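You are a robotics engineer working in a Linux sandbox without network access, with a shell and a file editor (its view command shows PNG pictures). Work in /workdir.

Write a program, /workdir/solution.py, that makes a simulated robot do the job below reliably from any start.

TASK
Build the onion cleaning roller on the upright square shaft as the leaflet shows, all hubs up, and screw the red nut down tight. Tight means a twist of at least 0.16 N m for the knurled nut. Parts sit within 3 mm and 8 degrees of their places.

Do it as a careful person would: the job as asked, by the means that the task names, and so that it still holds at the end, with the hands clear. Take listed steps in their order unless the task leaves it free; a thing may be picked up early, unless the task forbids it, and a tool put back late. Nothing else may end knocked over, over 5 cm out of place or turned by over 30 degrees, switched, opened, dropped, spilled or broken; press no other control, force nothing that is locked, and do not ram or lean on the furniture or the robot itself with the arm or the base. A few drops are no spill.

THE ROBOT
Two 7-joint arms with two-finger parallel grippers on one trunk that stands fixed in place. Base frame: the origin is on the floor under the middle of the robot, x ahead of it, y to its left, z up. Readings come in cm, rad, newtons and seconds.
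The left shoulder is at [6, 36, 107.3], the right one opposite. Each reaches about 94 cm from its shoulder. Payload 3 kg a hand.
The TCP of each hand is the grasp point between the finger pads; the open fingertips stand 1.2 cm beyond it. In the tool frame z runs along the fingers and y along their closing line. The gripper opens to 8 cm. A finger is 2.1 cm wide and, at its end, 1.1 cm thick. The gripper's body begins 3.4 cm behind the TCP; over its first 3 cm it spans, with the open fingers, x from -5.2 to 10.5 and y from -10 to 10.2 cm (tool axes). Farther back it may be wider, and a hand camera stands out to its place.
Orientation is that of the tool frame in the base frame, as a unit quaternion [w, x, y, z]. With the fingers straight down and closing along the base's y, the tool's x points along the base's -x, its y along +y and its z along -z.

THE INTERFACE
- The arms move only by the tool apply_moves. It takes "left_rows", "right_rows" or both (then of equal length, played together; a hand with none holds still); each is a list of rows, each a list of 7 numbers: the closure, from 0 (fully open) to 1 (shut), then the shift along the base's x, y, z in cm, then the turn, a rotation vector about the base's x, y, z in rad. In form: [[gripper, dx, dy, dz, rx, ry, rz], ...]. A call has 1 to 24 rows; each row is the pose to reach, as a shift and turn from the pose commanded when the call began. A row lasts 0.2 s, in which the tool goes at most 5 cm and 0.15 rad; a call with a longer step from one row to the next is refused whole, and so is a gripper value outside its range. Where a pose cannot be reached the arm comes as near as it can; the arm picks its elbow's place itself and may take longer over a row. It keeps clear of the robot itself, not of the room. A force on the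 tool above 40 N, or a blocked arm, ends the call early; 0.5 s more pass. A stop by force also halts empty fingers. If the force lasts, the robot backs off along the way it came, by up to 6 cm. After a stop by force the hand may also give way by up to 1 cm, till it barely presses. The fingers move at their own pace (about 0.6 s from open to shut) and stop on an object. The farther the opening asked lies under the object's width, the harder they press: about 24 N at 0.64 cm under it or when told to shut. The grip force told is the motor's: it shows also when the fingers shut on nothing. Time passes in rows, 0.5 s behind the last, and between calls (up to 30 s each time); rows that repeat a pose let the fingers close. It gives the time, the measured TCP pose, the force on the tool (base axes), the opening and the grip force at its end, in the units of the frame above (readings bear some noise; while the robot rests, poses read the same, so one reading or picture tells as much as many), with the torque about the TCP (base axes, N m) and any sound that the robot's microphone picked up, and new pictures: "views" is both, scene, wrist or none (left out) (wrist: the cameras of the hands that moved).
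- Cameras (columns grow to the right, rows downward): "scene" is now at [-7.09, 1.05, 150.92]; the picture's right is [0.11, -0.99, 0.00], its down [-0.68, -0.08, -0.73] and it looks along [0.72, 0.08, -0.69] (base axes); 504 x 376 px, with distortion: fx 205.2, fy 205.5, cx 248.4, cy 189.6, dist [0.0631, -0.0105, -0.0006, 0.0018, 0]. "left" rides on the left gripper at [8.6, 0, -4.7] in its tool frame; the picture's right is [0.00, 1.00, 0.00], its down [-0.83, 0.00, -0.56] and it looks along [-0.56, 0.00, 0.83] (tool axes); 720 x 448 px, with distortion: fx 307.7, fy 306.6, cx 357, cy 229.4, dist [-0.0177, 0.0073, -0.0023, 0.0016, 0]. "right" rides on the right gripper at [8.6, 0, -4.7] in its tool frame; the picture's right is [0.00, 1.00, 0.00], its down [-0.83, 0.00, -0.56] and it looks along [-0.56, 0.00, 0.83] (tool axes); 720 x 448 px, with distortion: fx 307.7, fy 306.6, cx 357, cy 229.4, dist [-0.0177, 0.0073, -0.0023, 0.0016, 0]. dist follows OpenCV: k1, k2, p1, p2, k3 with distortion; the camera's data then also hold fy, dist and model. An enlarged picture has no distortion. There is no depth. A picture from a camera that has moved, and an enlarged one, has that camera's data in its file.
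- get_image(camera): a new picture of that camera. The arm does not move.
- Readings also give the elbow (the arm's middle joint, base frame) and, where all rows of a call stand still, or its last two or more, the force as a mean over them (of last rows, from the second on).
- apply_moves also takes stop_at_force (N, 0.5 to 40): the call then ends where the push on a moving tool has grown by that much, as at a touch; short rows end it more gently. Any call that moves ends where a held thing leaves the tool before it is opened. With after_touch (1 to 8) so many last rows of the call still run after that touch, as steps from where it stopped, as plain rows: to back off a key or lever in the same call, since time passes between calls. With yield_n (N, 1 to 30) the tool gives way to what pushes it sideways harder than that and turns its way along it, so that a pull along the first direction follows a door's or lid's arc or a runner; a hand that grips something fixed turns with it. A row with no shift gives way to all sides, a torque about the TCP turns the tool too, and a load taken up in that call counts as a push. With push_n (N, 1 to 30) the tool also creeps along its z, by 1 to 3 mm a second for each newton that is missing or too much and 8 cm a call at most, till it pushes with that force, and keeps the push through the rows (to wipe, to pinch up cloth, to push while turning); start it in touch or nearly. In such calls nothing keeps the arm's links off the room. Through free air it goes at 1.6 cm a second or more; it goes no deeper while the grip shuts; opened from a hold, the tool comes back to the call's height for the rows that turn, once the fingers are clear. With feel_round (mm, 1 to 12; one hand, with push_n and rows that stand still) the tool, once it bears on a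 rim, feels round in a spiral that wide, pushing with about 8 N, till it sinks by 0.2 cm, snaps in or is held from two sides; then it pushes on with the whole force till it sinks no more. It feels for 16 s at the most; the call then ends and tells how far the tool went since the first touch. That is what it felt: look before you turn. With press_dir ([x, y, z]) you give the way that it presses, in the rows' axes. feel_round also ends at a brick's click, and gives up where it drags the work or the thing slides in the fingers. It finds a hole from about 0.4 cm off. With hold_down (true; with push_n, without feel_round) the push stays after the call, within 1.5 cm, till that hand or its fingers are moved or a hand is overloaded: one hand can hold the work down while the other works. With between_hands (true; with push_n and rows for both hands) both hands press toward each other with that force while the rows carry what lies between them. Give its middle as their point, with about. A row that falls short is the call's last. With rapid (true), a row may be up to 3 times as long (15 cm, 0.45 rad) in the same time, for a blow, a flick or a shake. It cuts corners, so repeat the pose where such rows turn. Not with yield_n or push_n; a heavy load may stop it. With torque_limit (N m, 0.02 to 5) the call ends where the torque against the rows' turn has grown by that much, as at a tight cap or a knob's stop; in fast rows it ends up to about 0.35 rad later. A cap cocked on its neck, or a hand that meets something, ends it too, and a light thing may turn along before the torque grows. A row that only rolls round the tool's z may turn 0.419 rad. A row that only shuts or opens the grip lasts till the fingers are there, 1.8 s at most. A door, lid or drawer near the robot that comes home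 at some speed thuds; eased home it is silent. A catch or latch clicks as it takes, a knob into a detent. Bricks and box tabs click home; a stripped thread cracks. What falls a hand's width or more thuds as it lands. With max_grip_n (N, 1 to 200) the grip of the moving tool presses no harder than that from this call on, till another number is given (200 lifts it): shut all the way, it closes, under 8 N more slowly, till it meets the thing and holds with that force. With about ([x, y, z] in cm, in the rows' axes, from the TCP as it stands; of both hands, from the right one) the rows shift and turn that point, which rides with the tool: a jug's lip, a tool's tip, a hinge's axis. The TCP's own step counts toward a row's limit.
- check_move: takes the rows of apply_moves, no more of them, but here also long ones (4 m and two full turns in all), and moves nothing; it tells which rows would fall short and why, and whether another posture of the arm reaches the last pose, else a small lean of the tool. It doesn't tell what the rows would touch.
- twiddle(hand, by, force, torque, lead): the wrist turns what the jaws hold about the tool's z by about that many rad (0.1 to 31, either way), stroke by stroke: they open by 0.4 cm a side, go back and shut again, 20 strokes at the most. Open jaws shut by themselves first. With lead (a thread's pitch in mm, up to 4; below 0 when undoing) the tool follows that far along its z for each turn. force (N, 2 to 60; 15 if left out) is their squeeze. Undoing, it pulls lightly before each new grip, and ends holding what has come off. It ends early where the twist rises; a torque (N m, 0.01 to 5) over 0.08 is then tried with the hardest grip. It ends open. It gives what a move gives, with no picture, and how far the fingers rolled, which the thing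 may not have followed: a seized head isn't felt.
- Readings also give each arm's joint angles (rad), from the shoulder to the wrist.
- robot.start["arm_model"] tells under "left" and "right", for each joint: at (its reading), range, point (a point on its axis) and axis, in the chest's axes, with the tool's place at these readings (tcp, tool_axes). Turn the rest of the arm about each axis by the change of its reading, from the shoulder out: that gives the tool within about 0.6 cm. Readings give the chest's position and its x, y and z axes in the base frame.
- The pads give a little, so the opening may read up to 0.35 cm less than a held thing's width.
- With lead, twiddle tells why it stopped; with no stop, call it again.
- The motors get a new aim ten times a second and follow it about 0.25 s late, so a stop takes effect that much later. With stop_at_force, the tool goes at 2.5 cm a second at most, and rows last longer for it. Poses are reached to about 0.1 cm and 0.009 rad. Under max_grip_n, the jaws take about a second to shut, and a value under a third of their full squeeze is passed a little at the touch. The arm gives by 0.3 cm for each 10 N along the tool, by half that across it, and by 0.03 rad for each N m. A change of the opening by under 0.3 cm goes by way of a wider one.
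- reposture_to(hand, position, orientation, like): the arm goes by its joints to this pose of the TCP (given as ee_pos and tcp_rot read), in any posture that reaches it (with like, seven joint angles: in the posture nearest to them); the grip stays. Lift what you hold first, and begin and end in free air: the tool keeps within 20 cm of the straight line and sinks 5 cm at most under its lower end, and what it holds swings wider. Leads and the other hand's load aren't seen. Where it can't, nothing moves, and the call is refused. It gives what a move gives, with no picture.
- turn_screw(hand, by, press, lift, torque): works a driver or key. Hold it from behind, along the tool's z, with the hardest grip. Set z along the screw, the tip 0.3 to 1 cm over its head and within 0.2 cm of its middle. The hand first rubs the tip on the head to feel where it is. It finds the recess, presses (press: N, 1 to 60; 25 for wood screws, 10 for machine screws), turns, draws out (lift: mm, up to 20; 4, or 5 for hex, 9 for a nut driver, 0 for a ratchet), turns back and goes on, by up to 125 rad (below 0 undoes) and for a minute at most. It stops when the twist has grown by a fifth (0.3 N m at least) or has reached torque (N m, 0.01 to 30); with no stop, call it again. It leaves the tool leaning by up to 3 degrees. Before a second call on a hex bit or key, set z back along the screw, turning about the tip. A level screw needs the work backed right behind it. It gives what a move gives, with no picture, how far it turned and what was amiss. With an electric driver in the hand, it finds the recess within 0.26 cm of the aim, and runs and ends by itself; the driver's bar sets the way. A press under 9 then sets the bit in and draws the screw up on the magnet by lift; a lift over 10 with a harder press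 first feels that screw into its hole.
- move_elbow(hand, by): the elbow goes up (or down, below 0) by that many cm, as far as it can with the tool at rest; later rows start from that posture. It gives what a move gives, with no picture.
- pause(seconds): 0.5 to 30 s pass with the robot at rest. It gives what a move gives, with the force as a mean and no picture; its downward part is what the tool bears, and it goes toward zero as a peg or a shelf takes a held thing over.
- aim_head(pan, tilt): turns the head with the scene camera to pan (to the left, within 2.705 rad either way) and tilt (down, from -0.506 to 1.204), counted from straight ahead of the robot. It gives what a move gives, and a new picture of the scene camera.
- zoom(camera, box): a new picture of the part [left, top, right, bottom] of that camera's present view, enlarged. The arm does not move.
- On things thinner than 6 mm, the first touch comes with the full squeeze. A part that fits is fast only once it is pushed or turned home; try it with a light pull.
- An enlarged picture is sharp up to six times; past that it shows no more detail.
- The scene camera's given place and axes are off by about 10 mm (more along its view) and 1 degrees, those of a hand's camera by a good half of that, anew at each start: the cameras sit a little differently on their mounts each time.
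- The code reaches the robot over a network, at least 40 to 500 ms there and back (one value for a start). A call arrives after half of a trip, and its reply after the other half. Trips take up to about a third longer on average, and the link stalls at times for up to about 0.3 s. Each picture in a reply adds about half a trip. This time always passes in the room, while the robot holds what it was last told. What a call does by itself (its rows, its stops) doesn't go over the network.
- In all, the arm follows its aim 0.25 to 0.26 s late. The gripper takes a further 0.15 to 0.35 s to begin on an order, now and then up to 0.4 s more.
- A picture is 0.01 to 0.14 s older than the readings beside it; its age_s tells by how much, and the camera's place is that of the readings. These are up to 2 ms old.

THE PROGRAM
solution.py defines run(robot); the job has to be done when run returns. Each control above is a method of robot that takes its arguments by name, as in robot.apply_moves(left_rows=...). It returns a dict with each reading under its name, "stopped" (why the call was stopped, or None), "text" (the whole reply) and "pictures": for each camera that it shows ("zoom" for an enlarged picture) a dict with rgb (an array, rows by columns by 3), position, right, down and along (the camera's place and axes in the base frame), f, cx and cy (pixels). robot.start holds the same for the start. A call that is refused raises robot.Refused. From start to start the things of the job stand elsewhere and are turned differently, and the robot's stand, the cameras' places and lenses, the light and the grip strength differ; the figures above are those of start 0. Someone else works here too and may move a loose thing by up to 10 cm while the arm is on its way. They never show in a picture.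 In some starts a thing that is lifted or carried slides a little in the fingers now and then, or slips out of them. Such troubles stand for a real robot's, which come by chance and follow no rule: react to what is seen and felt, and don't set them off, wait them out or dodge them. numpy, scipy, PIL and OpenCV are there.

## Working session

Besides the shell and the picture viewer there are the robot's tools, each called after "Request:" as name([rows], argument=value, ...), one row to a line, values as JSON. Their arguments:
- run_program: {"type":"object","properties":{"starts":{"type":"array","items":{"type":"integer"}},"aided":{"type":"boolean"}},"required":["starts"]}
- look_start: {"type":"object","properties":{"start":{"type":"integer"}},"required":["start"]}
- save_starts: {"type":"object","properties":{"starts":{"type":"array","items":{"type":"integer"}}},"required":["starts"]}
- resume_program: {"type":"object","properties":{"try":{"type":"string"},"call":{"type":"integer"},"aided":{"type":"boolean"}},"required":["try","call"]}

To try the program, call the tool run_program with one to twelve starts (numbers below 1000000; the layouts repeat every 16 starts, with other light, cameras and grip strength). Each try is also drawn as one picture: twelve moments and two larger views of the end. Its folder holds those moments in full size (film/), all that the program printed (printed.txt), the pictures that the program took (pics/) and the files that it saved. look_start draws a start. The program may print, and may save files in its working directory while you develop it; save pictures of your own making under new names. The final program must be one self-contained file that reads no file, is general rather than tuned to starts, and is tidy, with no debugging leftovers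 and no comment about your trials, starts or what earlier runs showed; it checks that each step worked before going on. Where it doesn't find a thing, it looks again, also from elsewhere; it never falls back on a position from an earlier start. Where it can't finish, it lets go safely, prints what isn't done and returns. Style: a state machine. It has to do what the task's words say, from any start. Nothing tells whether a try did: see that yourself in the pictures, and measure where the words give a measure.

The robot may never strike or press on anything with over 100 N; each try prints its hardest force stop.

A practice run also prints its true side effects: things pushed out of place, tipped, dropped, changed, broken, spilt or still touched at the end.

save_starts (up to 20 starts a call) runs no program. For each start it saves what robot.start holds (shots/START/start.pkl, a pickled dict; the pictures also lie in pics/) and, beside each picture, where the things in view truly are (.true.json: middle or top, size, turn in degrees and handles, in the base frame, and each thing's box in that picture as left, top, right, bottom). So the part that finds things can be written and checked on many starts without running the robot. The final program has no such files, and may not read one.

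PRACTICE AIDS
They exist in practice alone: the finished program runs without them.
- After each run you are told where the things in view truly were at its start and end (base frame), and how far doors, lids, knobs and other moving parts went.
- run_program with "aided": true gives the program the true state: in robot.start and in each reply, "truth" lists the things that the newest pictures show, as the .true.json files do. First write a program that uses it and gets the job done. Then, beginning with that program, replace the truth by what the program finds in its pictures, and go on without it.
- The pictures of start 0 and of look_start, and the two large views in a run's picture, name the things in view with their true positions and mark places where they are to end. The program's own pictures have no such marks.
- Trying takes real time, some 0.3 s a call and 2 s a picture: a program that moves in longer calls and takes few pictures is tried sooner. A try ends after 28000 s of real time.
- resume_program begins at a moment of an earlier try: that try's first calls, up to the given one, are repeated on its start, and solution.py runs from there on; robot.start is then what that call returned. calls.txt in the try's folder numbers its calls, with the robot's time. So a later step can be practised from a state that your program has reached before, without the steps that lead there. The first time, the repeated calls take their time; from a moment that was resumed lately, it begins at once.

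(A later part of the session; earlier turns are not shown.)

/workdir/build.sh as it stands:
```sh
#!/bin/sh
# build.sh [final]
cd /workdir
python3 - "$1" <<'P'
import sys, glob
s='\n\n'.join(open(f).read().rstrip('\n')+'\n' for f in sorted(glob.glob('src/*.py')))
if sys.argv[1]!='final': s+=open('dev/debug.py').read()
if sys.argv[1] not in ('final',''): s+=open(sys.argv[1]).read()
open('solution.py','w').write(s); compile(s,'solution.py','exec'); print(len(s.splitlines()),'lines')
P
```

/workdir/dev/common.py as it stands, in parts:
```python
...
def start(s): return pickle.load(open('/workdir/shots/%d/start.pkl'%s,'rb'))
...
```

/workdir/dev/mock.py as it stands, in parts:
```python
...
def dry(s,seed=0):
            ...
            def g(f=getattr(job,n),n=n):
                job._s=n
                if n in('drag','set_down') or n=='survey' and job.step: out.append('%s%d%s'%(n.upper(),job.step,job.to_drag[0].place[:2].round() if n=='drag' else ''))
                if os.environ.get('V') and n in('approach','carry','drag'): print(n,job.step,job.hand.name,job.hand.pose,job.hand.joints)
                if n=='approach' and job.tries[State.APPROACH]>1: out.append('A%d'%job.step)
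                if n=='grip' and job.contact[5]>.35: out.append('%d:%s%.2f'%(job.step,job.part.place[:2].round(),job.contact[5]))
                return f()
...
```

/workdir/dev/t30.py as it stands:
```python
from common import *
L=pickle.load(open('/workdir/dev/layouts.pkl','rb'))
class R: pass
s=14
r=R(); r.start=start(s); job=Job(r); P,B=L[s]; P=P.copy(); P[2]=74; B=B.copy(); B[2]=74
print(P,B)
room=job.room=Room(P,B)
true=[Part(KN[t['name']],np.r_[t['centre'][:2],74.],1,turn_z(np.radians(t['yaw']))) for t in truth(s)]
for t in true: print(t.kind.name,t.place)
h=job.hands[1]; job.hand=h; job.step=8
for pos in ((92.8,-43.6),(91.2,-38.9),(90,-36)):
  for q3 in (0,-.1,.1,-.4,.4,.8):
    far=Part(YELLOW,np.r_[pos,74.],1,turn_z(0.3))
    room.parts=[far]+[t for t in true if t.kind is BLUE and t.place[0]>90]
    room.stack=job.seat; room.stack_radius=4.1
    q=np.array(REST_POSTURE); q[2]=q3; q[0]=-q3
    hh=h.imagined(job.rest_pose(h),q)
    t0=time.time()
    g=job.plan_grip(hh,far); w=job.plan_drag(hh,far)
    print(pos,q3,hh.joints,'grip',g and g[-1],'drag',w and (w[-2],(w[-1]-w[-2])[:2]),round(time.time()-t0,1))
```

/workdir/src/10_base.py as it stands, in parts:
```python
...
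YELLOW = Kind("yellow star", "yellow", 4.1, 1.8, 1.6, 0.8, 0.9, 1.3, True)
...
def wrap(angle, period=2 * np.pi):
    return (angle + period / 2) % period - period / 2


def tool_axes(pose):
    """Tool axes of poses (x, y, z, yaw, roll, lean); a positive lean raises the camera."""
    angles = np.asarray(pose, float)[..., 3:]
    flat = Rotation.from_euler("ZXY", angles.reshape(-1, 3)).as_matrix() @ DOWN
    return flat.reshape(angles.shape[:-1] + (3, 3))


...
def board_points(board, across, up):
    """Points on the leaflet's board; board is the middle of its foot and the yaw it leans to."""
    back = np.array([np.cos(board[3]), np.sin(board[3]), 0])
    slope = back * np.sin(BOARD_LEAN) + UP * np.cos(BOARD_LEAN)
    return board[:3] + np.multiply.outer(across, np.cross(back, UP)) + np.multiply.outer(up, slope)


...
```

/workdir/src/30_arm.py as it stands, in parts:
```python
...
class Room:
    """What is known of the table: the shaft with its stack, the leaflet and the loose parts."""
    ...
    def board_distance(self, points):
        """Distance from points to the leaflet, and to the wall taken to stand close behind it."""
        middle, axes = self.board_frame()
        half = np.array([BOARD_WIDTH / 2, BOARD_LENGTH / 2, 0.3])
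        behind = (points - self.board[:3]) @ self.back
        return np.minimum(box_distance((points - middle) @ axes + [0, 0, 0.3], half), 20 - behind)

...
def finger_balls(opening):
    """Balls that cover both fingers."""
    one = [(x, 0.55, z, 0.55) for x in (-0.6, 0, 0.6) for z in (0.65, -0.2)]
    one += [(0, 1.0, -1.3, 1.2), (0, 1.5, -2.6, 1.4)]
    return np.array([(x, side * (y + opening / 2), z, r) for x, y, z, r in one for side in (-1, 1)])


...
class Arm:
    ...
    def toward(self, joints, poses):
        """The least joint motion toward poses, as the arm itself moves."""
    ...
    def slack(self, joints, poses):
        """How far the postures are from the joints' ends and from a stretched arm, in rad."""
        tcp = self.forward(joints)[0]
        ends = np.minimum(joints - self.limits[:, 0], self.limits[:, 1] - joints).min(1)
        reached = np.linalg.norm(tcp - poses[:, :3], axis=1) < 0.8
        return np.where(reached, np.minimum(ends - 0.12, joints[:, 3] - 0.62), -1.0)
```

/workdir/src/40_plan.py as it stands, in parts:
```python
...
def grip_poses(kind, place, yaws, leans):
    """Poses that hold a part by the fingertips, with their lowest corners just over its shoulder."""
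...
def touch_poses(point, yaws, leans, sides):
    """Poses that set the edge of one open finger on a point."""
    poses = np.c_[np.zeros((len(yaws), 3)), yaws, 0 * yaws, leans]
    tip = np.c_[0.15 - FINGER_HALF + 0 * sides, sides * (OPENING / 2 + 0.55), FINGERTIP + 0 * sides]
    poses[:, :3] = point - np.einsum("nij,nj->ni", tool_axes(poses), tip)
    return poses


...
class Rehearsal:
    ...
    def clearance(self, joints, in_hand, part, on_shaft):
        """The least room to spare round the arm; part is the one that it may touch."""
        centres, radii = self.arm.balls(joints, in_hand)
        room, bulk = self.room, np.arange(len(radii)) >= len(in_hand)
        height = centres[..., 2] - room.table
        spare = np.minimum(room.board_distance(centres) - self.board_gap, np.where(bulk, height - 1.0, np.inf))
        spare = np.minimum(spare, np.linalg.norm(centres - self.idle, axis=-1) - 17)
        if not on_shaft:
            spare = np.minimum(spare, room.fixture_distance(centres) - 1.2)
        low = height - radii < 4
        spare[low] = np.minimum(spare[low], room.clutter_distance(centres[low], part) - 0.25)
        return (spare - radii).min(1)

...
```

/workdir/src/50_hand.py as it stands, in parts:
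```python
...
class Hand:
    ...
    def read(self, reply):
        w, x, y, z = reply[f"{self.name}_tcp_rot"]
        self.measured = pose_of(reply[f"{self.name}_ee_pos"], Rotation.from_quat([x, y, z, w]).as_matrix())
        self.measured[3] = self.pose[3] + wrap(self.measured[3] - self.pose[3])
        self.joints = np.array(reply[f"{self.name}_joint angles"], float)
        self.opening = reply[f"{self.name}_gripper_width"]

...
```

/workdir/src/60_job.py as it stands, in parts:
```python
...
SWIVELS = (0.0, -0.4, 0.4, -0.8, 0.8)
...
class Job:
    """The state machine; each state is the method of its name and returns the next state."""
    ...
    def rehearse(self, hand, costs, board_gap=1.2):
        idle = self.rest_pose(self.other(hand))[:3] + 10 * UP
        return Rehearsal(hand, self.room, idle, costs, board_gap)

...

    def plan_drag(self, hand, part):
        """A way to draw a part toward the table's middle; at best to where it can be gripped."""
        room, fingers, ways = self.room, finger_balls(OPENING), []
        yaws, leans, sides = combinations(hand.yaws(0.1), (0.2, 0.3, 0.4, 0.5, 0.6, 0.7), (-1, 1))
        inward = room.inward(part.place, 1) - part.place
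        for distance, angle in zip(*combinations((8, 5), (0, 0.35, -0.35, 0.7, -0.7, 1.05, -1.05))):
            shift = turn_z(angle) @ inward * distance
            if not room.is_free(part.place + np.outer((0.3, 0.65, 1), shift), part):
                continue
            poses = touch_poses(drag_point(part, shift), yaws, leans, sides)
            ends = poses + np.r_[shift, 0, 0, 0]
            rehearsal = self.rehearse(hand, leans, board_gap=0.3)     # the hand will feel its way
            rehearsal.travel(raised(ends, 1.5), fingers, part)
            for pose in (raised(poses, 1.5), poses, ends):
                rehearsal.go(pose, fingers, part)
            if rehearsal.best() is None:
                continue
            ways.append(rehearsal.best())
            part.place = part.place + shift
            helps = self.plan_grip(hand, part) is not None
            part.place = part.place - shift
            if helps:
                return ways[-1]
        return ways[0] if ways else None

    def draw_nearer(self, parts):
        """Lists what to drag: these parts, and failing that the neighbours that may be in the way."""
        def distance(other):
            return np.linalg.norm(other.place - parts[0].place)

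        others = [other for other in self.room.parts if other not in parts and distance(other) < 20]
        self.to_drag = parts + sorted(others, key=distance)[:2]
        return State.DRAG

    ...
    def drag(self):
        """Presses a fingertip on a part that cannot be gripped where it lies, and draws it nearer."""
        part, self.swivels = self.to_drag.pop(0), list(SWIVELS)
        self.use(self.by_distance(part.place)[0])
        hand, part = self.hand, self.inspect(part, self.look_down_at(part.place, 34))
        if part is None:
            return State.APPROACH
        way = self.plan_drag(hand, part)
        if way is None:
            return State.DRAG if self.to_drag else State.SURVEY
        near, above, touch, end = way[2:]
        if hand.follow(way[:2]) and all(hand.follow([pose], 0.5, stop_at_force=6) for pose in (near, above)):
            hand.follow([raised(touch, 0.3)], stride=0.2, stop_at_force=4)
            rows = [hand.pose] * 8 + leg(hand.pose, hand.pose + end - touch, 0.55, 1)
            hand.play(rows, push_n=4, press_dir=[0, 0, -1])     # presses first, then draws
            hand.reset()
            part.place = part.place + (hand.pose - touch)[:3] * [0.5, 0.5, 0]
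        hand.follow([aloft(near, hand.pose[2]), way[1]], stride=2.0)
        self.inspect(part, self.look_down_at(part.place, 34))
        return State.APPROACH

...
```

View /workdir/v/a.png

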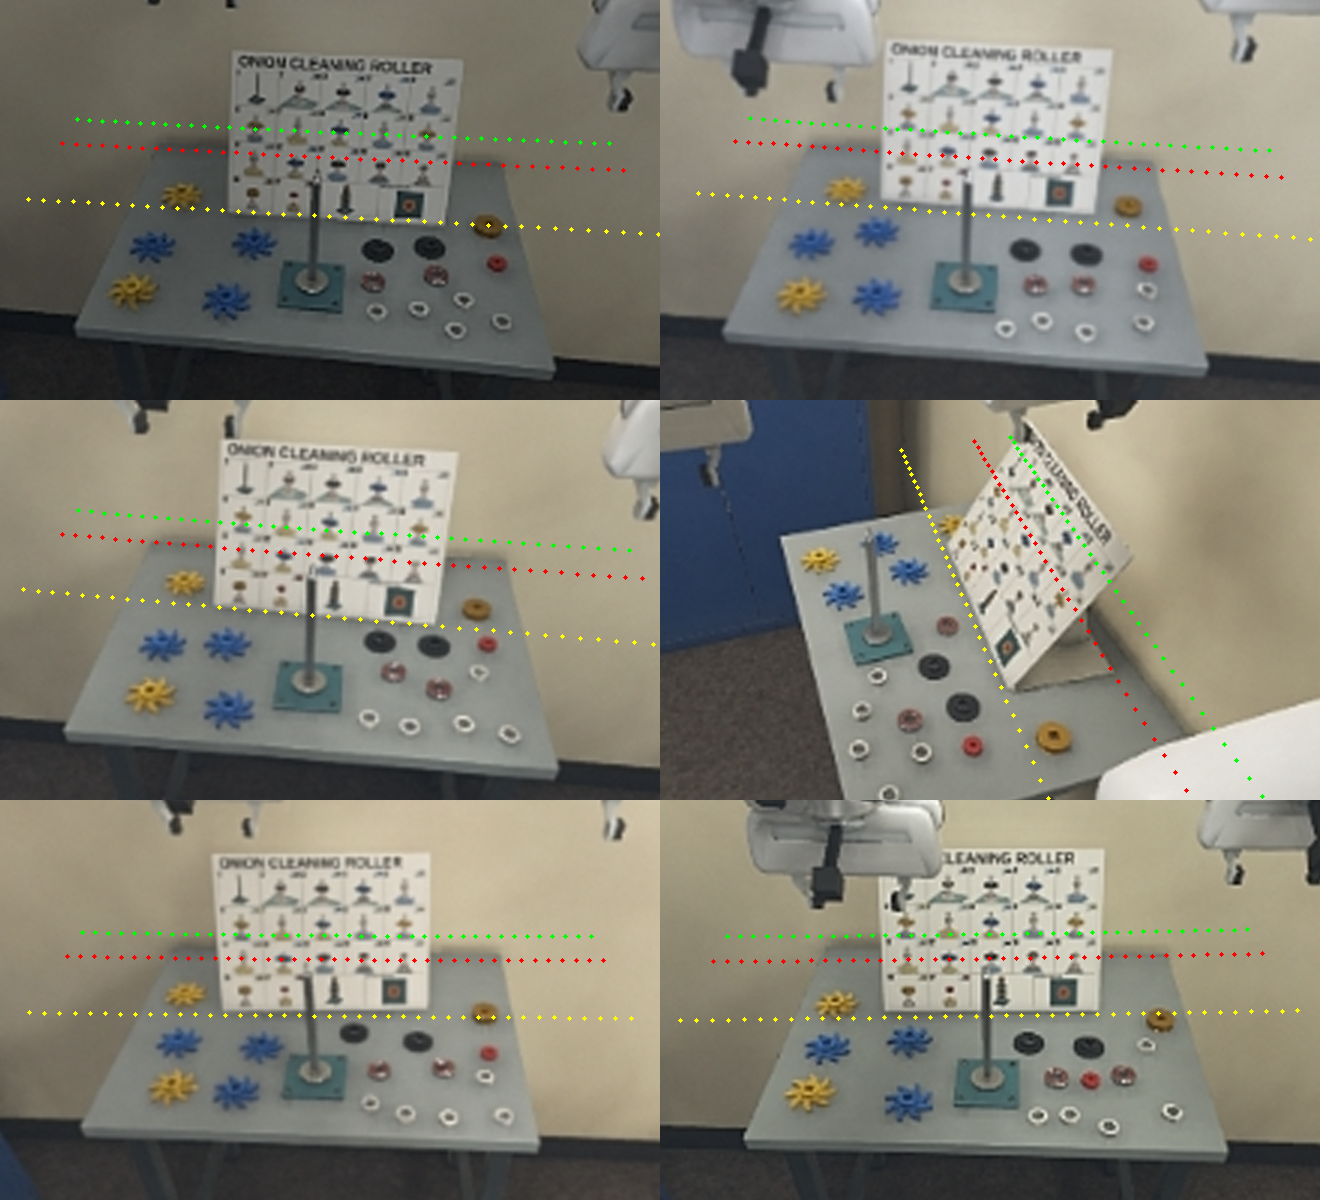

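```bash
cd /workdir; cat > dev/ed.py <<'E'
def sub(f,a,b):
    f='/workdir/src/'+f if '/' not in f else f
    s=open(f).read(); assert s.count(a)==1,(f,a,s.count(a)); open(f,'w').write(s.replace(a,b))
E
PYTHONPATH=dev python3 - <<'E'
from ed import sub
sub('40_plan.py','''"""The least room to spare round the arm; part is the one that it may touch."""''','''"""The room to spare round each of the arm's balls; part is the one that it may touch."""''')
sub('40_plan.py','return (spare - radii).min(1)','return spare - radii')
sub('30_arm.py','half), 20 - behind)','half), 23 - behind)')
E
cd dev; python3 t30.py | tail -18
```

```text
(92.8, -43.6) 0 [-0.   -0.57  0.    2.38 -0.    1.33  0.  ] grip None drag None 9.0
(92.8, -43.6) -0.1 [ 0.09 -0.57 -0.07  2.38 -0.04  1.33  0.04] grip None drag None 11.2
(92.8, -43.6) 0.1 [-0.09 -0.57  0.07  2.38  0.04  1.33 -0.04] grip None drag None 7.8
(92.8, -43.6) -0.4 [ 0.35 -0.59 -0.28  2.38 -0.16  1.34  0.15] grip None drag None 8.2
(92.8, -43.6) 0.4 [-0.35 -0.59  0.28  2.38  0.16  1.34 -0.15] grip None drag None 7.6
(92.8, -43.6) 0.8 [-0.62 -0.66  0.48  2.37  0.29  1.38 -0.28] grip None drag None 8.3
(91.2, -38.9) 0 [-0.   -0.57  0.    2.38 -0.    1.33  0.  ] grip None drag None 0.5
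(91.2, -38.9) -0.1 [ 0.09 -0.57 -0.07  2.38 -0.04  1.33  0.04] grip None drag None 0.5
(91.2, -38.9) 0.1 [-0.09 -0.57  0.07  2.38  0.04  1.33 -0.04] grip None drag None 0.5
(91.2, -38.9) -0.4 [ 0.35 -0.59 -0.28  2.38 -0.16  1.34  0.15] grip None drag None 0.5
(91.2, -38.9) 0.4 [-0.35 -0.59  0.28  2.38  0.16  1.34 -0.15] grip None drag None 0.4
(91.2, -38.9) 0.8 [-0.62 -0.66  0.48  2.37  0.29  1.38 -0.28] grip None drag None 0.4
(90, -36) 0 [-0.   -0.57  0.    2.38 -0.    1.33  0.  ] grip None drag (array([ 84.18, -31.23,  76.08,  -1.9 ,  -0.  ,   0.5 ]), array([-5.98,  5.31])) 2.9
(90, -36) -0.1 [ 0.09 -0.57 -0.07  2.38 -0.04  1.33  0.04] grip None drag (array([ 84.06, -31.52,  76.06,  -1.8 ,  -0.  ,   0.4 ]), array([-5.98,  5.31])) 2.8
(90, -36) 0.1 [-0.09 -0.57  0.07  2.38  0.04  1.33 -0.04] grip None drag (array([ 84.18, -31.23,  76.08,  -1.9 ,  -0.  ,   0.5 ]), array([-5.98,  5.31])) 2.8
(90, -36) -0.4 [ 0.35 -0.59 -0.28  2.38 -0.16  1.34  0.15] grip None drag (array([ 84.06, -31.52,  76.06,  -1.8 ,  -0.  ,   0.4 ]), array([-5.98,  5.31])) 3.8
(90, -36) 0.4 [-0.35 -0.59  0.28  2.38  0.16  1.34 -0.15] grip None drag (array([ 83.95, -31.96,  76.06,  -1.7 ,  -0.  ,   0.4 ]), array([-5.98,  5.31])) 2.6
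(90, -36) 0.8 [-0.62 -0.66  0.48  2.37  0.29  1.38 -0.28] grip None drag (array([ 83.88, -32.26,  76.01,  -1.6 ,  -0.  ,   0.3 ]), array([-5.98,  5.31])) 2.6
```

```bash
cd /workdir/dev; cat > t32.py <<'E'
from common import *
L=pickle.load(open('/workdir/dev/layouts.pkl','rb'))
class R: pass
s=14
r=R(); r.start=start(s); job=Job(r); P,B=L[s]; P=P.copy(); P[2]=74; B=B.copy(); B[2]=74
room=job.room=Room(P,B)
h=job.hands[1]; job.hand=h; job.step=8; room.stack=job.seat; room.stack_radius=4.1
print(board_points(B,np.array([-21,21,-21,21.]),np.array([0,0,30.4,30.4])))
rng=np.random.default_rng(0)
place=np.r_[92.8,-43.6,74]
def test(poses,fing,tag):
    n=len(poses)
    q=np.tile([0,1.1,0,1.1,0,1.0,0],(n,1))+rng.uniform(-1,1,(n,1))*np.array([-.6,0,1.3,0,-1,0,0])
    q[:,6]=np.clip(-wrap(poses[:,3])+rng.choice([-1,0,1],n)*2*np.pi,-3.6,3.6)
    for _ in range(25): q=h.arm.toward(q,poses)
    reh=job.rehearse(h,np.zeros(n),0.0)
    c=reh.clearance(q,fing,None,False); sl=h.arm.slack(q,poses)
    m=np.where(sl>0,c.min(1),-99)
    print(tag)
    for i in np.argsort(-m)[:14]: print('  ',poses[i],q[i],'clear %.2f ball %d slack %.2f'%(m[i],c[i].argmin()-len(fing),sl[i]))
print(h.arm.limits.T)
n=20000
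yaws=rng.uniform(-np.pi,np.pi,n); leans=rng.uniform(-.3,.9,n)
test(grip_poses(YELLOW,place,yaws,leans),finger_balls(4.6),'grip')
pt=place+[0,3.4,.6]
test(touch_poses(pt,yaws,leans,rng.choice([-1,1],n)),finger_balls(8),'touch')
poses=touch_poses(pt,yaws,leans,rng.choice([-1,1],n)); sides=rng.choice([-1,1],n)
poses[:,4]=rng.uniform(-.7,.7,n)
tip=np.c_[-.9+0*sides,sides*4.55,1.2+0*sides]
poses[:,:3]=pt-np.einsum("nij,nj->ni", tool_axes(poses), tip)
other=poses[:,:3]+np.einsum("nij,nj->ni", tool_axes(poses), tip*[1,-1,1])
test(poses[other[:,2]>=pt[2]-.1],finger_balls(8),'touch roll')
poses[:,:3]=pt-np.einsum("nij,nj->ni", tool_axes(poses), tip*[1,0,1])
test(poses,finger_balls(0),'touch shut roll')
E
python3 t32.py
```

```text
[[ 86.44 -38.65  74.  ]
 [ 44.56 -35.35  74.  ]
 [ 85.24 -53.8  100.33]
 [ 43.37 -50.51 100.33]]
[[-2.86 -1.73 -2.86  0.1  -2.86 -0.58 -3.65]
 [ 2.86  1.73  2.86  3.04  2.86  3.12  2.08]]
grip
   [ 92.62 -43.58  76.55   3.03   0.     0.49] [ 0.05  1.44 -0.32  0.7   0.44  0.55 -3.27] clear -1.66 ball 34 slack 0.08
   [ 92.64 -43.59  76.54   3.07   0.     0.46] [-0.14  1.46  0.13  0.62 -0.16  0.6  -3.11] clear -1.69 ball 34 slack 0.00
   [ 92.61 -43.58  76.56   3.03   0.     0.52] [ 0.1   1.44 -0.41  0.73  0.57  0.52 -3.31] clear -1.69 ball 34 slack 0.11
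   [ 92.62 -43.58  76.56   3.04   0.     0.5 ] [-0.01  1.42 -0.17  0.73  0.24  0.51 -3.21] clear -1.70 ball 34 slack 0.11
   [ 92.62 -43.58  76.56   3.02   0.     0.51] [-0.06  1.4  -0.06  0.74  0.06  0.49 -3.12] clear -1.71 ball 35 slack 0.12
   [ 92.63 -43.58  76.55   3.05   0.     0.49] [ 0.18  1.55 -0.73  0.63  0.96  0.66 -3.4 ] clear -1.72 ball 34 slack 0.01
   [ 92.6  -43.58  76.57   3.02   0.     0.54] [ 0.17  1.47 -0.54  0.75  0.78  0.51 -3.38] clear -1.75 ball 34 slack 0.13
   [ 92.63 -43.58  76.55   3.01   0.     0.48] [ 0.02  1.45 -0.26  0.67  0.32  0.57 -3.19] clear -1.76 ball 35 slack 0.05
   [ 92.58 -43.56  76.58   2.98   0.     0.59] [ 0.11  1.41 -0.36  0.83  0.52  0.38 -3.27] clear -1.76 ball 35 slack 0.20
   [ 92.64 -43.58  76.54   3.03   0.     0.47] [-0.17  1.46  0.2   0.64 -0.29  0.59 -3.02] clear -1.77 ball 39 slack 0.02
   [ 92.58 -43.56  76.58   2.98   0.     0.59] [ 0.27  1.53 -0.78  0.77  1.09  0.51 -3.43] clear -1.78 ball 35 slack 0.08
   [ 92.61 -43.58  76.56   3.04   0.     0.52] [-0.01  1.4  -0.15  0.76  0.21  0.47 -3.21] clear -1.79 ball 34 slack 0.14
   [ 92.6  -43.58  76.57   3.03   0.     0.55] [ 0.16  1.46 -0.52  0.76  0.77  0.5  -3.39] clear -1.80 ball 34 slack 0.14
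   [ 92.51 -43.54  76.59   2.94   0.     0.7 ] [ 0.13  1.4  -0.35  0.91  0.53  0.19 -3.23] clear -1.80 ball 17 slack 0.21
touch
   [ 92.51 -35.64  76.05  -3.    -0.     0.4 ] [-0.07  1.43  0.15  0.66 -0.11  0.67 -3.28] clear 0.91 ball 35 slack 0.04
   [ 92.08 -35.7   76.07  -2.92  -0.     0.45] [-0.    1.39 -0.01  0.76  0.2   0.56 -3.51] clear 0.55 ball 35 slack 0.02
   [ 92.03 -35.71  76.08  -2.92  -0.     0.5 ] [-0.27  1.43  0.53  0.81 -0.59  0.52 -3.21] clear 0.06 ball 35 slack 0.17
   [ 92.54 -35.65  76.09  -3.04  -0.     0.51] [-0.34  1.55  0.82  0.72 -1.06  0.61 -2.94] clear -0.07 ball 48 slack 0.06
   [ 93.38 -35.68  76.09   3.05   0.     0.53] [ 0.14  1.49 -0.33  0.64  0.38  0.52 -3.13] clear -0.23 ball 26 slack 0.02
   [ 92.72 -35.65  76.09  -3.09  -0.     0.54] [-0.24  1.46  0.5   0.77 -0.71  0.48 -2.94] clear -0.24 ball 26 slack 0.15
   [ 93.38 -35.68  76.09   3.05   0.     0.53] [-0.    1.46  0.02  0.67 -0.13  0.49 -2.96] clear -0.26 ball 26 slack 0.05
   [ 93.13 -35.66  76.09   3.1    0.     0.54] [-0.03  1.42  0.07  0.73 -0.15  0.45 -3.02] clear -0.30 ball 26 slack 0.11
   [ 93.28 -35.67  76.09   3.07   0.     0.54] [ 0.17  1.48 -0.38  0.69  0.49  0.49 -3.21] clear -0.35 ball 26 slack 0.07
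   [ 93.74 -35.75  76.1    2.95   0.     0.59] [-0.04  1.48  0.1   0.64 -0.4   0.46 -2.7 ] clear -0.36 ball 26 slack 0.02
   [ 93.13 -35.66  76.09   3.1    0.     0.54] [-0.1   1.44  0.23  0.73 -0.4   0.46 -2.92] clear -0.37 ball 26 slack 0.11
   [ 93.72 -35.74  76.1    2.96   0.     0.59] [-0.08  1.49  0.22  0.63 -0.56  0.48 -2.66] clear -0.39 ball 26 slack 0.01
   [ 91.49 -35.84  76.09  -2.81  -0.     0.52] [-0.25  1.37  0.43  0.9  -0.33  0.45 -3.46] clear -0.42 ball 35 slack 0.06
   [ 93.33 -35.68  76.09   3.05   0.     0.56] [-0.2   1.5   0.49  0.67 -0.81  0.53 -2.73] clear -0.48 ball 26 slack 0.05
touch roll
   [ 92.5  -35.71  76.26  -3.01  -0.04   0.44] [-0.05  1.45  0.12  0.64  0.01  0.63 -3.34] clear 0.53 ball 35 slack 0.02
   [ 92.31 -35.78  76.37  -2.96  -0.07   0.44] [-0.22  1.49  0.54  0.64 -0.48  0.67 -3.26] clear 0.26 ball 35 slack 0.02
   [ 94.17 -43.53  77.76   0.73  -0.56  -0.3 ] [ 0.09  1.51 -0.43  0.63  0.33  0.45 -0.88] clear 0.05 ball 33 slack 0.01
   [ 95.73 -39.79  78.37  -1.74   0.67  -0.  ] [ 0.01  1.47 -0.13  0.66 -0.01  0.36  1.8 ] clear -0.03 ball 0 slack 0.04
   [ 92.56 -35.77  76.4   -3.03  -0.07   0.47] [-0.26  1.51  0.63  0.68 -0.66  0.62 -3.11] clear -0.04 ball 35 slack 0.06
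   [ 94.07 -43.2   78.11   0.75  -0.63  -0.19] [ 0.1   1.5  -0.43  0.63  0.06  0.48 -0.66] clear -0.18 ball 32 slack 0.01
   [ 94.38 -43.1   78.07   0.87  -0.65  -0.28] [ 0.09  1.47 -0.36  0.73  0.29  0.3  -1.04] clear -0.45 ball 39 slack 0.11
   [ 93.27 -43.72  77.82   0.48  -0.57  -0.29] [ 0.13  1.46 -0.45  0.7   0.04  0.5  -0.41] clear -0.53 ball 33 slack 0.08
   [ 93.89 -42.58  78.61  -2.84   0.68   0.43] [ 0.29  1.55 -0.81  0.74  0.31  0.42 -3.39] clear -0.54 ball 44 slack 0.05
   [ 93.47 -43.14  78.32  -3.01   0.58   0.45] [ 0.16  1.49 -0.52  0.67 -0.09  0.54 -3.11] clear -0.64 ball 30 slack 0.05
   [ 93.71 -43.63  77.82   0.61  -0.57  -0.29] [ 0.16  1.5  -0.55  0.69  0.32  0.46 -0.68] clear -0.65 ball 33 slack 0.07
   [ 88.72 -37.83  75.46   0.79  -0.01  -0.29] [-0.08  1.36  0.06  0.73  0.21  0.86 -0.98] clear -0.83 ball 32 slack 0.11
   [ 95.55 -40.4   78.52  -1.84   0.67   0.27] [-0.13  1.49  0.2   0.64  0.05  0.33  1.53] clear -0.86 ball 0 slack 0.02
   [ 93.36 -35.95  76.74   3.05  -0.15   0.53] [-0.13  1.44  0.28  0.72 -0.25  0.47 -2.99] clear -0.86 ball 26 slack 0.10
touch shut roll
   [ 92.93 -39.67  76.     3.03   0.37   0.6 ] [-0.08  1.45  0.14  0.68 -0.93  0.57 -2.55] clear -0.37 ball 29 slack 0.06
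   [ 92.96 -39.59  75.96  -2.81   0.37   0.41] [ 0.12  1.47 -0.34  0.69  0.15  0.51 -3.49] clear -0.46 ball 29 slack 0.03
   [ 91.9  -40.86  75.6    1.01  -0.39  -0.12] [-0.01  1.45 -0.09  0.64 -0.01  0.65 -1.03] clear -0.47 ball 33 slack 0.02
   [ 92.41 -39.24  75.69  -1.72   0.45   0.01] [ 0.13  1.48 -0.39  0.66  0.47  0.61  1.56] clear -0.49 ball 0 slack 0.04
   [ 92.99 -39.58  75.95  -2.9    0.39   0.42] [ 0.05  1.47 -0.18  0.65 -0.18  0.54 -3.26] clear -0.49 ball 29 slack 0.03
   [ 93.   -39.8   76.03   3.02   0.28   0.54] [-0.03  1.47  0.04  0.62 -0.6   0.59 -2.71] clear -0.49 ball 26 slack 0.00
   [ 92.95 -39.57  75.95  -2.72   0.36   0.38] [-0.1   1.47  0.16  0.64 -0.48  0.57 -3.4 ] clear -0.56 ball 30 slack 0.02
   [ 91.89 -40.95  75.53   1.04  -0.41  -0.19] [ 0.11  1.44 -0.37  0.73  0.5   0.59 -1.3 ] clear -0.57 ball 33 slack 0.11
   [ 91.83 -40.78  75.59   0.94  -0.42  -0.12] [ 0.19  1.5  -0.58  0.67  0.58  0.66 -1.11] clear -0.57 ball 33 slack 0.05
   [ 92.01 -40.83  75.7    1.26  -0.47   0.04] [ 0.03  1.42 -0.15  0.72 -0.09  0.58 -1.15] clear -0.63 ball 24 slack 0.10
   [ 92.36 -39.45  75.82  -1.82   0.46   0.22] [-0.11  1.4   0.14  0.77  0.05  0.49  1.61] clear -0.67 ball 0 slack 0.15
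   [ 91.69 -40.69  75.48   0.64  -0.3   -0.26] [ 0.02  1.44 -0.17  0.66  0.13  0.65 -0.74] clear -0.68 ball 33 slack 0.04
   [ 93.   -39.83  76.04  -2.95   0.22   0.47] [ 0.05  1.45 -0.2   0.68  0.1   0.52 -3.38] clear -0.69 ball 30 slack 0.06
   [ 91.76 -40.75  75.53   0.88  -0.45  -0.17] [-0.15  1.4   0.22  0.77 -0.56  0.57 -0.67] clear -0.70 ball 33 slack 0.15
```

```bash
cd /workdir; grep -n "DRAG\|APPROACH 8\|find_board" runs/016_start14/log.txt | head -60; awk '/DRAG 8/{c++} c>=1 && c<=3' runs/016_start14/log.txt | grep -v "plan 0" | sed 's/ e \[[^]]*\]//' | cut -c1-220 | head -90
```

```text
3:   0    0.0   find_board [ 66.   -37.    73.     4.63] 6.4
40:  20   59.9   find_board [ 65.75 -37.25  74.04   4.62] 1.4
167:  91  254.2 DRAG 4 yellow star
302: 167  470.3 APPROACH 8 yellow star
304: 168  475.8 APPROACH 8 yellow star
305: 168  475.8 DRAG 8 yellow star
316: 171  484.6 DRAG 8 yellow star
332: 181  534.5 APPROACH 8 yellow star
336: 184  545.4 APPROACH 8 yellow star
337: 184  545.4 DRAG 8 yellow star
359: 195  593.9 APPROACH 8 yellow star
362: 197  603.2 APPROACH 8 yellow star
363: 197  603.2 DRAG 8 yellow star
368: 200  612.3 APPROACH 8 yellow star
371: 202  621.4 APPROACH 8 yellow star
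372: 202  621.4 DRAG 8 yellow star
395: 213  672.7 APPROACH 8 yellow star
399: 216  683.7 APPROACH 8 yellow star
400: 216  683.7 DRAG 8 yellow star
405: 219  692.8 APPROACH 8 yellow star
408: 221  701.8 APPROACH 8 yellow star
409: 221  701.8 DRAG 8 yellow star
431: 232  749.8 APPROACH 8 yellow star
434: 234  759.0 APPROACH 8 yellow star
435: 234  759.0 DRAG 8 yellow star
452: 245  805.2 APPROACH 8 yellow star
455: 246  810.4 APPROACH 8 yellow star
458: 248  819.7 APPROACH 8 yellow star
 168  475.8 DRAG 8 yellow star
 168  475.8    plan 11 / 150 (1.5, array([ 89.28, -40.71,  99.34,   2.45,   0.  ,   0.6 ]))
 169  481.9    move right 20 {} [83.38, -40.0, 106.09] F [-0.3, -0.1, -0.6] w 7.98 q [-0.1   0.61  0.18  1.32 -0.66  1.03 -1.81]  
 170  484.6    move right 9 {} [89.18, -40.66, 99.37] F [0.0, -0.8, -0.1] w 7.98 q [-0.13  0.81  0.18  1.21 -0.74  0.76 -2.03]  
 171  484.6   parts [('yellow', 92.8, -43.6, 0.92)] 0.2
 171  484.6   fit yellow star place [ 92.83 -43.6   74.04] moved [0.05 0.   0.  ] turn [0.   0.   1.04] score 0.81 1.9
 171  484.6 DRAG 8 yellow star
 171  484.6    plan 12 / 150 (1.5, array([ 87.68, -23.59,  99.34,   2.75,   0.  ,   0.6 ]))
 172  495.9    move right 14 {} [87.77, -23.69, 99.18] F [0.0, -0.1, 0.2] w 7.98 q [ 0.    0.78  0.26  1.29 -0.79  0.69 -2.09]  
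 173  495.9   parts [('blue', 91.9, -25.3, 0.9)] 0.2
 173  495.9   fit blue star place [ 91.95 -25.28  74.04] moved [0.09 0.04 0.  ] turn [ 0.    0.   18.27] score 0.74 2.0
 173  495.9    plan 18 / 876 (0.82, array([ 81.62, -28.8 ,  76.05,   3.25,   0.  ,   0.3 ]))
 173  495.9    plan 18 / 876 (0.82, array([ 81.62, -28.8 ,  76.05,   3.25,   0.  ,   0.3 ]))
 173  495.9    plan 4 / 5 (0.12, array([ 63.91, -17.51,  96.89,   3.18,   0.  ,   0.3 ]))
 174  504.3    move right 12 {} [81.67, -28.83, 104.49] F [-1.0, -0.7, 0.7] w 7.98 q [-0.39  0.62  0.63  1.46 -0.45  0.89 -2.92]  
 175  509.2    move right 20 {'stop_at_force': 6} [81.7, -28.76, 94.52] F [0.1, 0.2, 0.2] w 7.98 q [-0.36  0.73  0.56  1.53 -0.54  0.71 -2.86]  
 176  514.0    move right 20 {'stop_at_force': 6} [81.55, -28.71, 84.43] F [-0.1, 0.3, -0.1] w 7.98 q [-0.3   0.89  0.47  1.52 -0.62  0.56 -2.8 ]  
 177  517.9    move right 15 {'stop_at_force': 6} [81.6, -28.75, 77.44] F [0.0, 0.1, 0.2] w 7.98 q [-0.26  1.02  0.41  1.46 -0.67  0.48 -2.77]  
 178  522.4    move right 18 {'stop_at_force': 6} [89.8, -28.76, 77.53] F [-0.5, -0.9, 0.7] w 7.98 q [-0.13  1.35  0.46  0.81 -0.57  0.77 -2.98]  
 179  525.2    move right 11 {'stop_at_force': 3} [89.59, -28.86, 76.64] F [-1.2, -0.7, 0.4] w 7.98 q [-0.14  1.36  0.46  0.82 -0.57  0.75 -2.97] stopped in row 10 (right hand): the force on the tool changed by as much a
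 180  529.7    move right 18 {'push_n': 4, 'press_dir': [0, 0, -1]} [81.71, -28.86, 75.47] F [2.6, 0.9, 4.9] w 7.98 q [-0.24  1.06  0.39  1.43 -0.68  0.46 -2.77]  
 181  534.5    move right 20 {} [81.59, -28.83, 104.18] F [-0.3, 0.1, -0.8] w 7.98 q [-0.39  0.63  0.64  1.46 -0.45  0.9  -2.92]  
 181  534.5 APPROACH 8 yellow star
 182  540.3    move right 20 {} [56.47, -33.53, 112.32] F [-0.3, 0.5, -0.1] w 7.98 q [-0.36 -0.14  0.41  2.08 -0.02  1.25 -0.99]  
 183  543.5    move right 12 {} [43.91, -36.06, 116.3] F [0.5, 0.0, -0.7] w 7.98 q [-0.49 -0.62  0.39  2.38  0.23  1.35 -0.17]  
 184  545.4    reposture_to {'hand': 'right', 'position': [43.985, -36.015, 116.40170523604732], 'orientation': [-0.000249933617171898, 0.024253131061300812, 0.9997058183119729, 3.1481126938979683e-07], 'like': [0.0, -0.
 184  545.4 APPROACH 8 yellow star
 184  545.4 DRAG 8 yellow star
 184  545.4    plan 14 / 150 (1.5, array([ 89.64, -40.38,  99.34,   2.35,   0.  ,   0.6 ]))
 185  551.6    move right 20 {} [83.71, -39.63, 105.93] F [0.1, -0.2, 0.1] w 7.98 q [ 0.03  0.66  0.03  1.23 -0.56  1.1  -1.77]  
 186  554.3    move right 9 {} [89.52, -40.59, 99.48] F [-0.8, 0.5, 0.5] w 7.98 q [-0.03  0.84  0.05  1.15 -0.64  0.81 -1.98]  
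 187  554.3   parts [('yellow', 92.8, -43.8, 0.92)] 0.2
 187  554.3   fit yellow star place [ 92.83 -43.62  74.04] moved [0.   0.14 0.  ] turn [0.   0.   0.84] score 0.82 2.0
 187  554.3    plan 1 / 876 (0.08, array([ 90.48, -30.89,  76.09,   3.25,   0.  ,   0.4 ]))
 187  554.3    plan 1 / 876 (0.08, array([ 90.48, -30.89,  76.09,   3.25,   0.  ,   0.4 ]))
 187  554.3    plan 1 / 876 (0.35, array([ 91.39, -27.76,  76.09,   3.45,   0.  ,   0.4 ]))
 187  554.3    plan 1 / 876 (0.35, array([ 91.39, -27.76,  76.09,   3.45,   0.  ,   0.4 ]))
 187  554.3    plan 2 / 876 (0.44, array([ 91.3 , -30.76,  76.09,   3.45,   0.  ,   0.4 ]))
 187  554.3    plan 2 / 876 (0.44, array([ 91.3 , -30.76,  76.09,   3.45,   0.  ,   0.4 ]))
 188  566.7    move right 15 {} [90.49, -30.88, 104.46] F [-0.3, -0.5, -0.7] w 7.98 q [-0.19  0.9   0.46  0.96 -0.4   0.95 -3.04]  
 189  571.5    move right 20 {'stop_at_force': 6} [90.49, -30.87, 94.49] F [0.2, -1.0, 0.8] w 7.98 q [-0.2   0.99  0.43  1.07 -0.44  0.76 -3.01]  
 190  576.4    move right 20 {'stop_at_force': 6} [90.46, -30.92, 84.62] F [-0.8, 0.1, -0.1] w 7.98 q [-0.17  1.14  0.39  1.04 -0.48  0.63 -2.99]  
 191  580.2    move right 15 {'stop_at_force': 6} [90.46, -30.87, 77.6] F [0.3, 0.1, 0.9] w 7.98 q [-0.14  1.3   0.36  0.93 -0.49  0.58 -3.  ]  
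 192  583.6    move right 12 {'stop_at_force': 6} [92.07, -35.58, 77.61] F [0.6, 0.5, -0.1] w 7.98 q [-0.17  1.42  0.39  0.7  -0.45  0.68 -3.13]  
 193  586.1    move right 12 {'stop_at_force': 3} [92.13, -35.6, 76.8] F [0.3, 0.5, -0.2] w 7.98 q [-0.15  1.46  0.39  0.63 -0.44  0.71 -3.14] stopped in row 8 (right hand): the force on the tool changed by as much as wa
 194  589.2    move right 11 {'push_n': 4, 'press_dir': [0, 0, -1]} [90.58, -30.99, 76.23] F [0.6, -0.9, 4.0] w 7.95 q [-0.14  1.34  0.36  0.89 -0.48  0.57 -3.  ]  
 195  593.9    move right 19 {} [90.48, -30.9, 104.13] F [-0.2, 0.3, -0.4] w 7.97 q [-0.19  0.91  0.46  0.95 -0.41  0.96 -3.05]  
 195  593.9 APPROACH 8 yellow star
 196  599.8    move right 20 {} [60.62, -34.05, 111.96] F [-0.3, 1.0, -0.2] w 7.97 q [-0.12  0.    0.19  1.93 -0.13  1.28 -1.02]  
 197  603.2    move right 13 {} [44.01, -35.78, 116.31] F [0.4, 0.1, 0.6] w 7.97 q [-0.23 -0.58  0.19  2.38  0.1   1.33 -0.05]  
 197  603.2 APPROACH 8 yellow star
```

```bash
cd /workdir; PYTHONPATH=dev python3 - <<'E'
from ed import sub
sub('60_job.py','def plan_drag(self, hand, part):','def plan_drag(self, hand, part, board_gap):')
sub('60_job.py','self.rehearse(hand, leans, board_gap=0.3)     # the hand will feel its way','self.rehearse(hand, leans, board_gap)')
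sub('60_job.py','''        """Lists what to drag: these parts, and failing that the neighbours that may be in the way."""
''','''        """Lists what to drag, each with the gap to keep from the leaflet as the hand feels its way.

        These parts come first, then the neighbours that may be in the way, then a tighter way.
        """
''')
sub('60_job.py','''        self.to_drag = parts + sorted(others, key=distance)[:2]
''','''        self.to_drag = ([(part, 0.3) for part in parts + sorted(others, key=distance)[:2]]
                        + [(part, -0.6) for part in parts])
''')
sub('60_job.py','''        part, self.swivels = self.to_drag.pop(0), list(SWIVELS)
''','''        (part, board_gap), self.swivels = self.to_drag.pop(0), list(SWIVELS)
''')
sub('60_job.py','''        way = self.plan_drag(hand, part)
''','''        way = self.plan_drag(hand, part, board_gap)
''')
sub('dev/mock.py','job.to_drag[0].place','job.to_drag[0][0].place')
E
./build.sh; cd dev; (python3 mock.py 14 14:4 14:5 4 > /tmp/m1.txt 2>&1 &  python3 mock.py 14:1 15:1 4:1 8:1 9:1 13:1 > /tmp/m2.txt 2>&1; wait); cat /tmp/m1.txt /tmp/m2.txt | cut -c1-700
```

```text
1587 lines
14 0 ok 117 [0.94 0.01] 2:[ 78. -14.]0.60 DRAG4[ 90. -11.] by[-6.7  4.3] A4 4:[83. -7.]0.45 DRAG8[ 93. -44.] DRAG8[ 92. -25.] by[-8. -0.] A8 DRAG8[ 93. -44.] by[-1.6  4.7] A8 DRAG8[ 91. -39.] DRAG8[ 84. -25.] by[-7.5 -2.8] A8 DRAG8[ 91. -39.] by[-0.4  5. ] A8 A9 U0.0 15:[ 36. -26.]0.45
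14 4 **STUCK 8 drag did not succeed** 146 [-7.1  -0.01] 2:[ 75. -18.]0.60 U-0.3 A4 4:[ 89. -13.]0.75 A7 !swing_elbow:r(b-2.5 s0.62) U0.0 DRAG8[ 91. -45.] DRAG8[ 91. -45.] SURVEY8 A8 DRAG8[ 91. -45.] DRAG8[ 91. -45.] SURVEY8 A8 DRAG8[ 91. -45.] DRAG8[ 91. -45.] SURVEY8 A8 !swing_elbow:r(b-0.2 s0.55) U0.0 DRAG8[ 91. -45.] DRAG8[ 91. -45.] SURVEY8 A8 DRAG8[ 91. -45.] DRAG8[ 91. -45.] SURVEY8 A8 DRAG8[ 91. -45.] DRAG8[ 91. -45.] SURVEY8 A8 !swing_elbow:r(b-0.2 s0.55) U0.0 DRAG8[ 91. -45.] DRAG8[ 91. -45.] SURVEY8 A8
14 5 ok 153 [-1.42  0.01] 4:[88. -8.]0.75 U0.0 DRAG8[ 92. -41.] DRAG8[ 90. -27.] by[-5.   0.3] A8 DRAG8[ 92. -41.] DRAG8[ 85. -27.] DRAG8[ 92. -41.] SURVEY8 A8 DRAG8[ 92. -41.] DRAG8[ 85. -27.] DRAG8[ 92. -41.] SURVEY8 A8 DRAG8[ 92. -41.] DRAG8[ 85. -27.] DRAG8[ 92. -41.] SURVEY8 A8 U0.0 DRAG8[ 92. -41.] DRAG8[ 85. -27.] by[-5.   0.3] A8 DRAG8[ 92. -41.] by[-0.2  8. ] A8 8:[ 92. -33.]0.45 U0.0 14:[ 30. -39.]0.45 15:[ 35. -23.]0.45
4 0 ok 28 [1.33 0.09] A1 1:[81. -5.]0.60 U0.0 U-0.5 A14 A14 U0.0 U0.5 A14 14:[ 91. -24.]0.60 U0.0
14 1 **STUCK 8 drag did not succeed** 245 [-12.66   0.1 ] 2:[ 81. -17.]0.60 U-0.5 A4 4:[89. -7.]0.75 !approach:r(b-2.3 s0.79) U0.0 DRAG8[ 93. -48.] DRAG8[ 93. -48.] SURVEY8 A8 DRAG8[ 93. -48.] DRAG8[ 93. -48.] SURVEY8 A8 DRAG8[ 93. -48.] DRAG8[ 93. -48.] SURVEY8 A8 DRAG8[ 93. -48.] DRAG8[ 93. -48.] SURVEY8 A8 DRAG8[ 93. -48.] DRAG8[ 93. -48.] SURVEY8 A8 DRAG8[ 93. -48.] DRAG8[ 93. -48.] SURVEY8 A8 U0.0 DRAG8[ 93. -48.] DRAG8[ 93. -48.] SURVEY8 A8
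15 1 ok 62 [2.66 0.02] 1:[79.  6.]0.45 U0.0 U0.0 A14 14:[ 88. -15.]0.45 DRAG15[ 78. -21.] by[2.1 7.7] A15 U0.0
4 1 ok 22 [1.71 0.08] 1:[83. -3.]0.75 3:[59.  0.]0.45 U0.0 14:[ 90. -25.]0.45
8 1 ok 36 [0.86 0.1 ] U0.0 DRAG8[97. 30.] by[-7.9  1.3] A8 U0.0 14:[ 87. -23.]0.60 U0.0
9 1 ok 20 [2.  0.1] U0.0 2:[79.  7.]0.60 U0.0 8:[93. 37.]0.60
13 1 ok 22 [1.9  0.05] 1:[82. -4.]0.45 U0.0 U0.0 8:[91. 32.]0.45 14:[ 85. -23.]0.45
```

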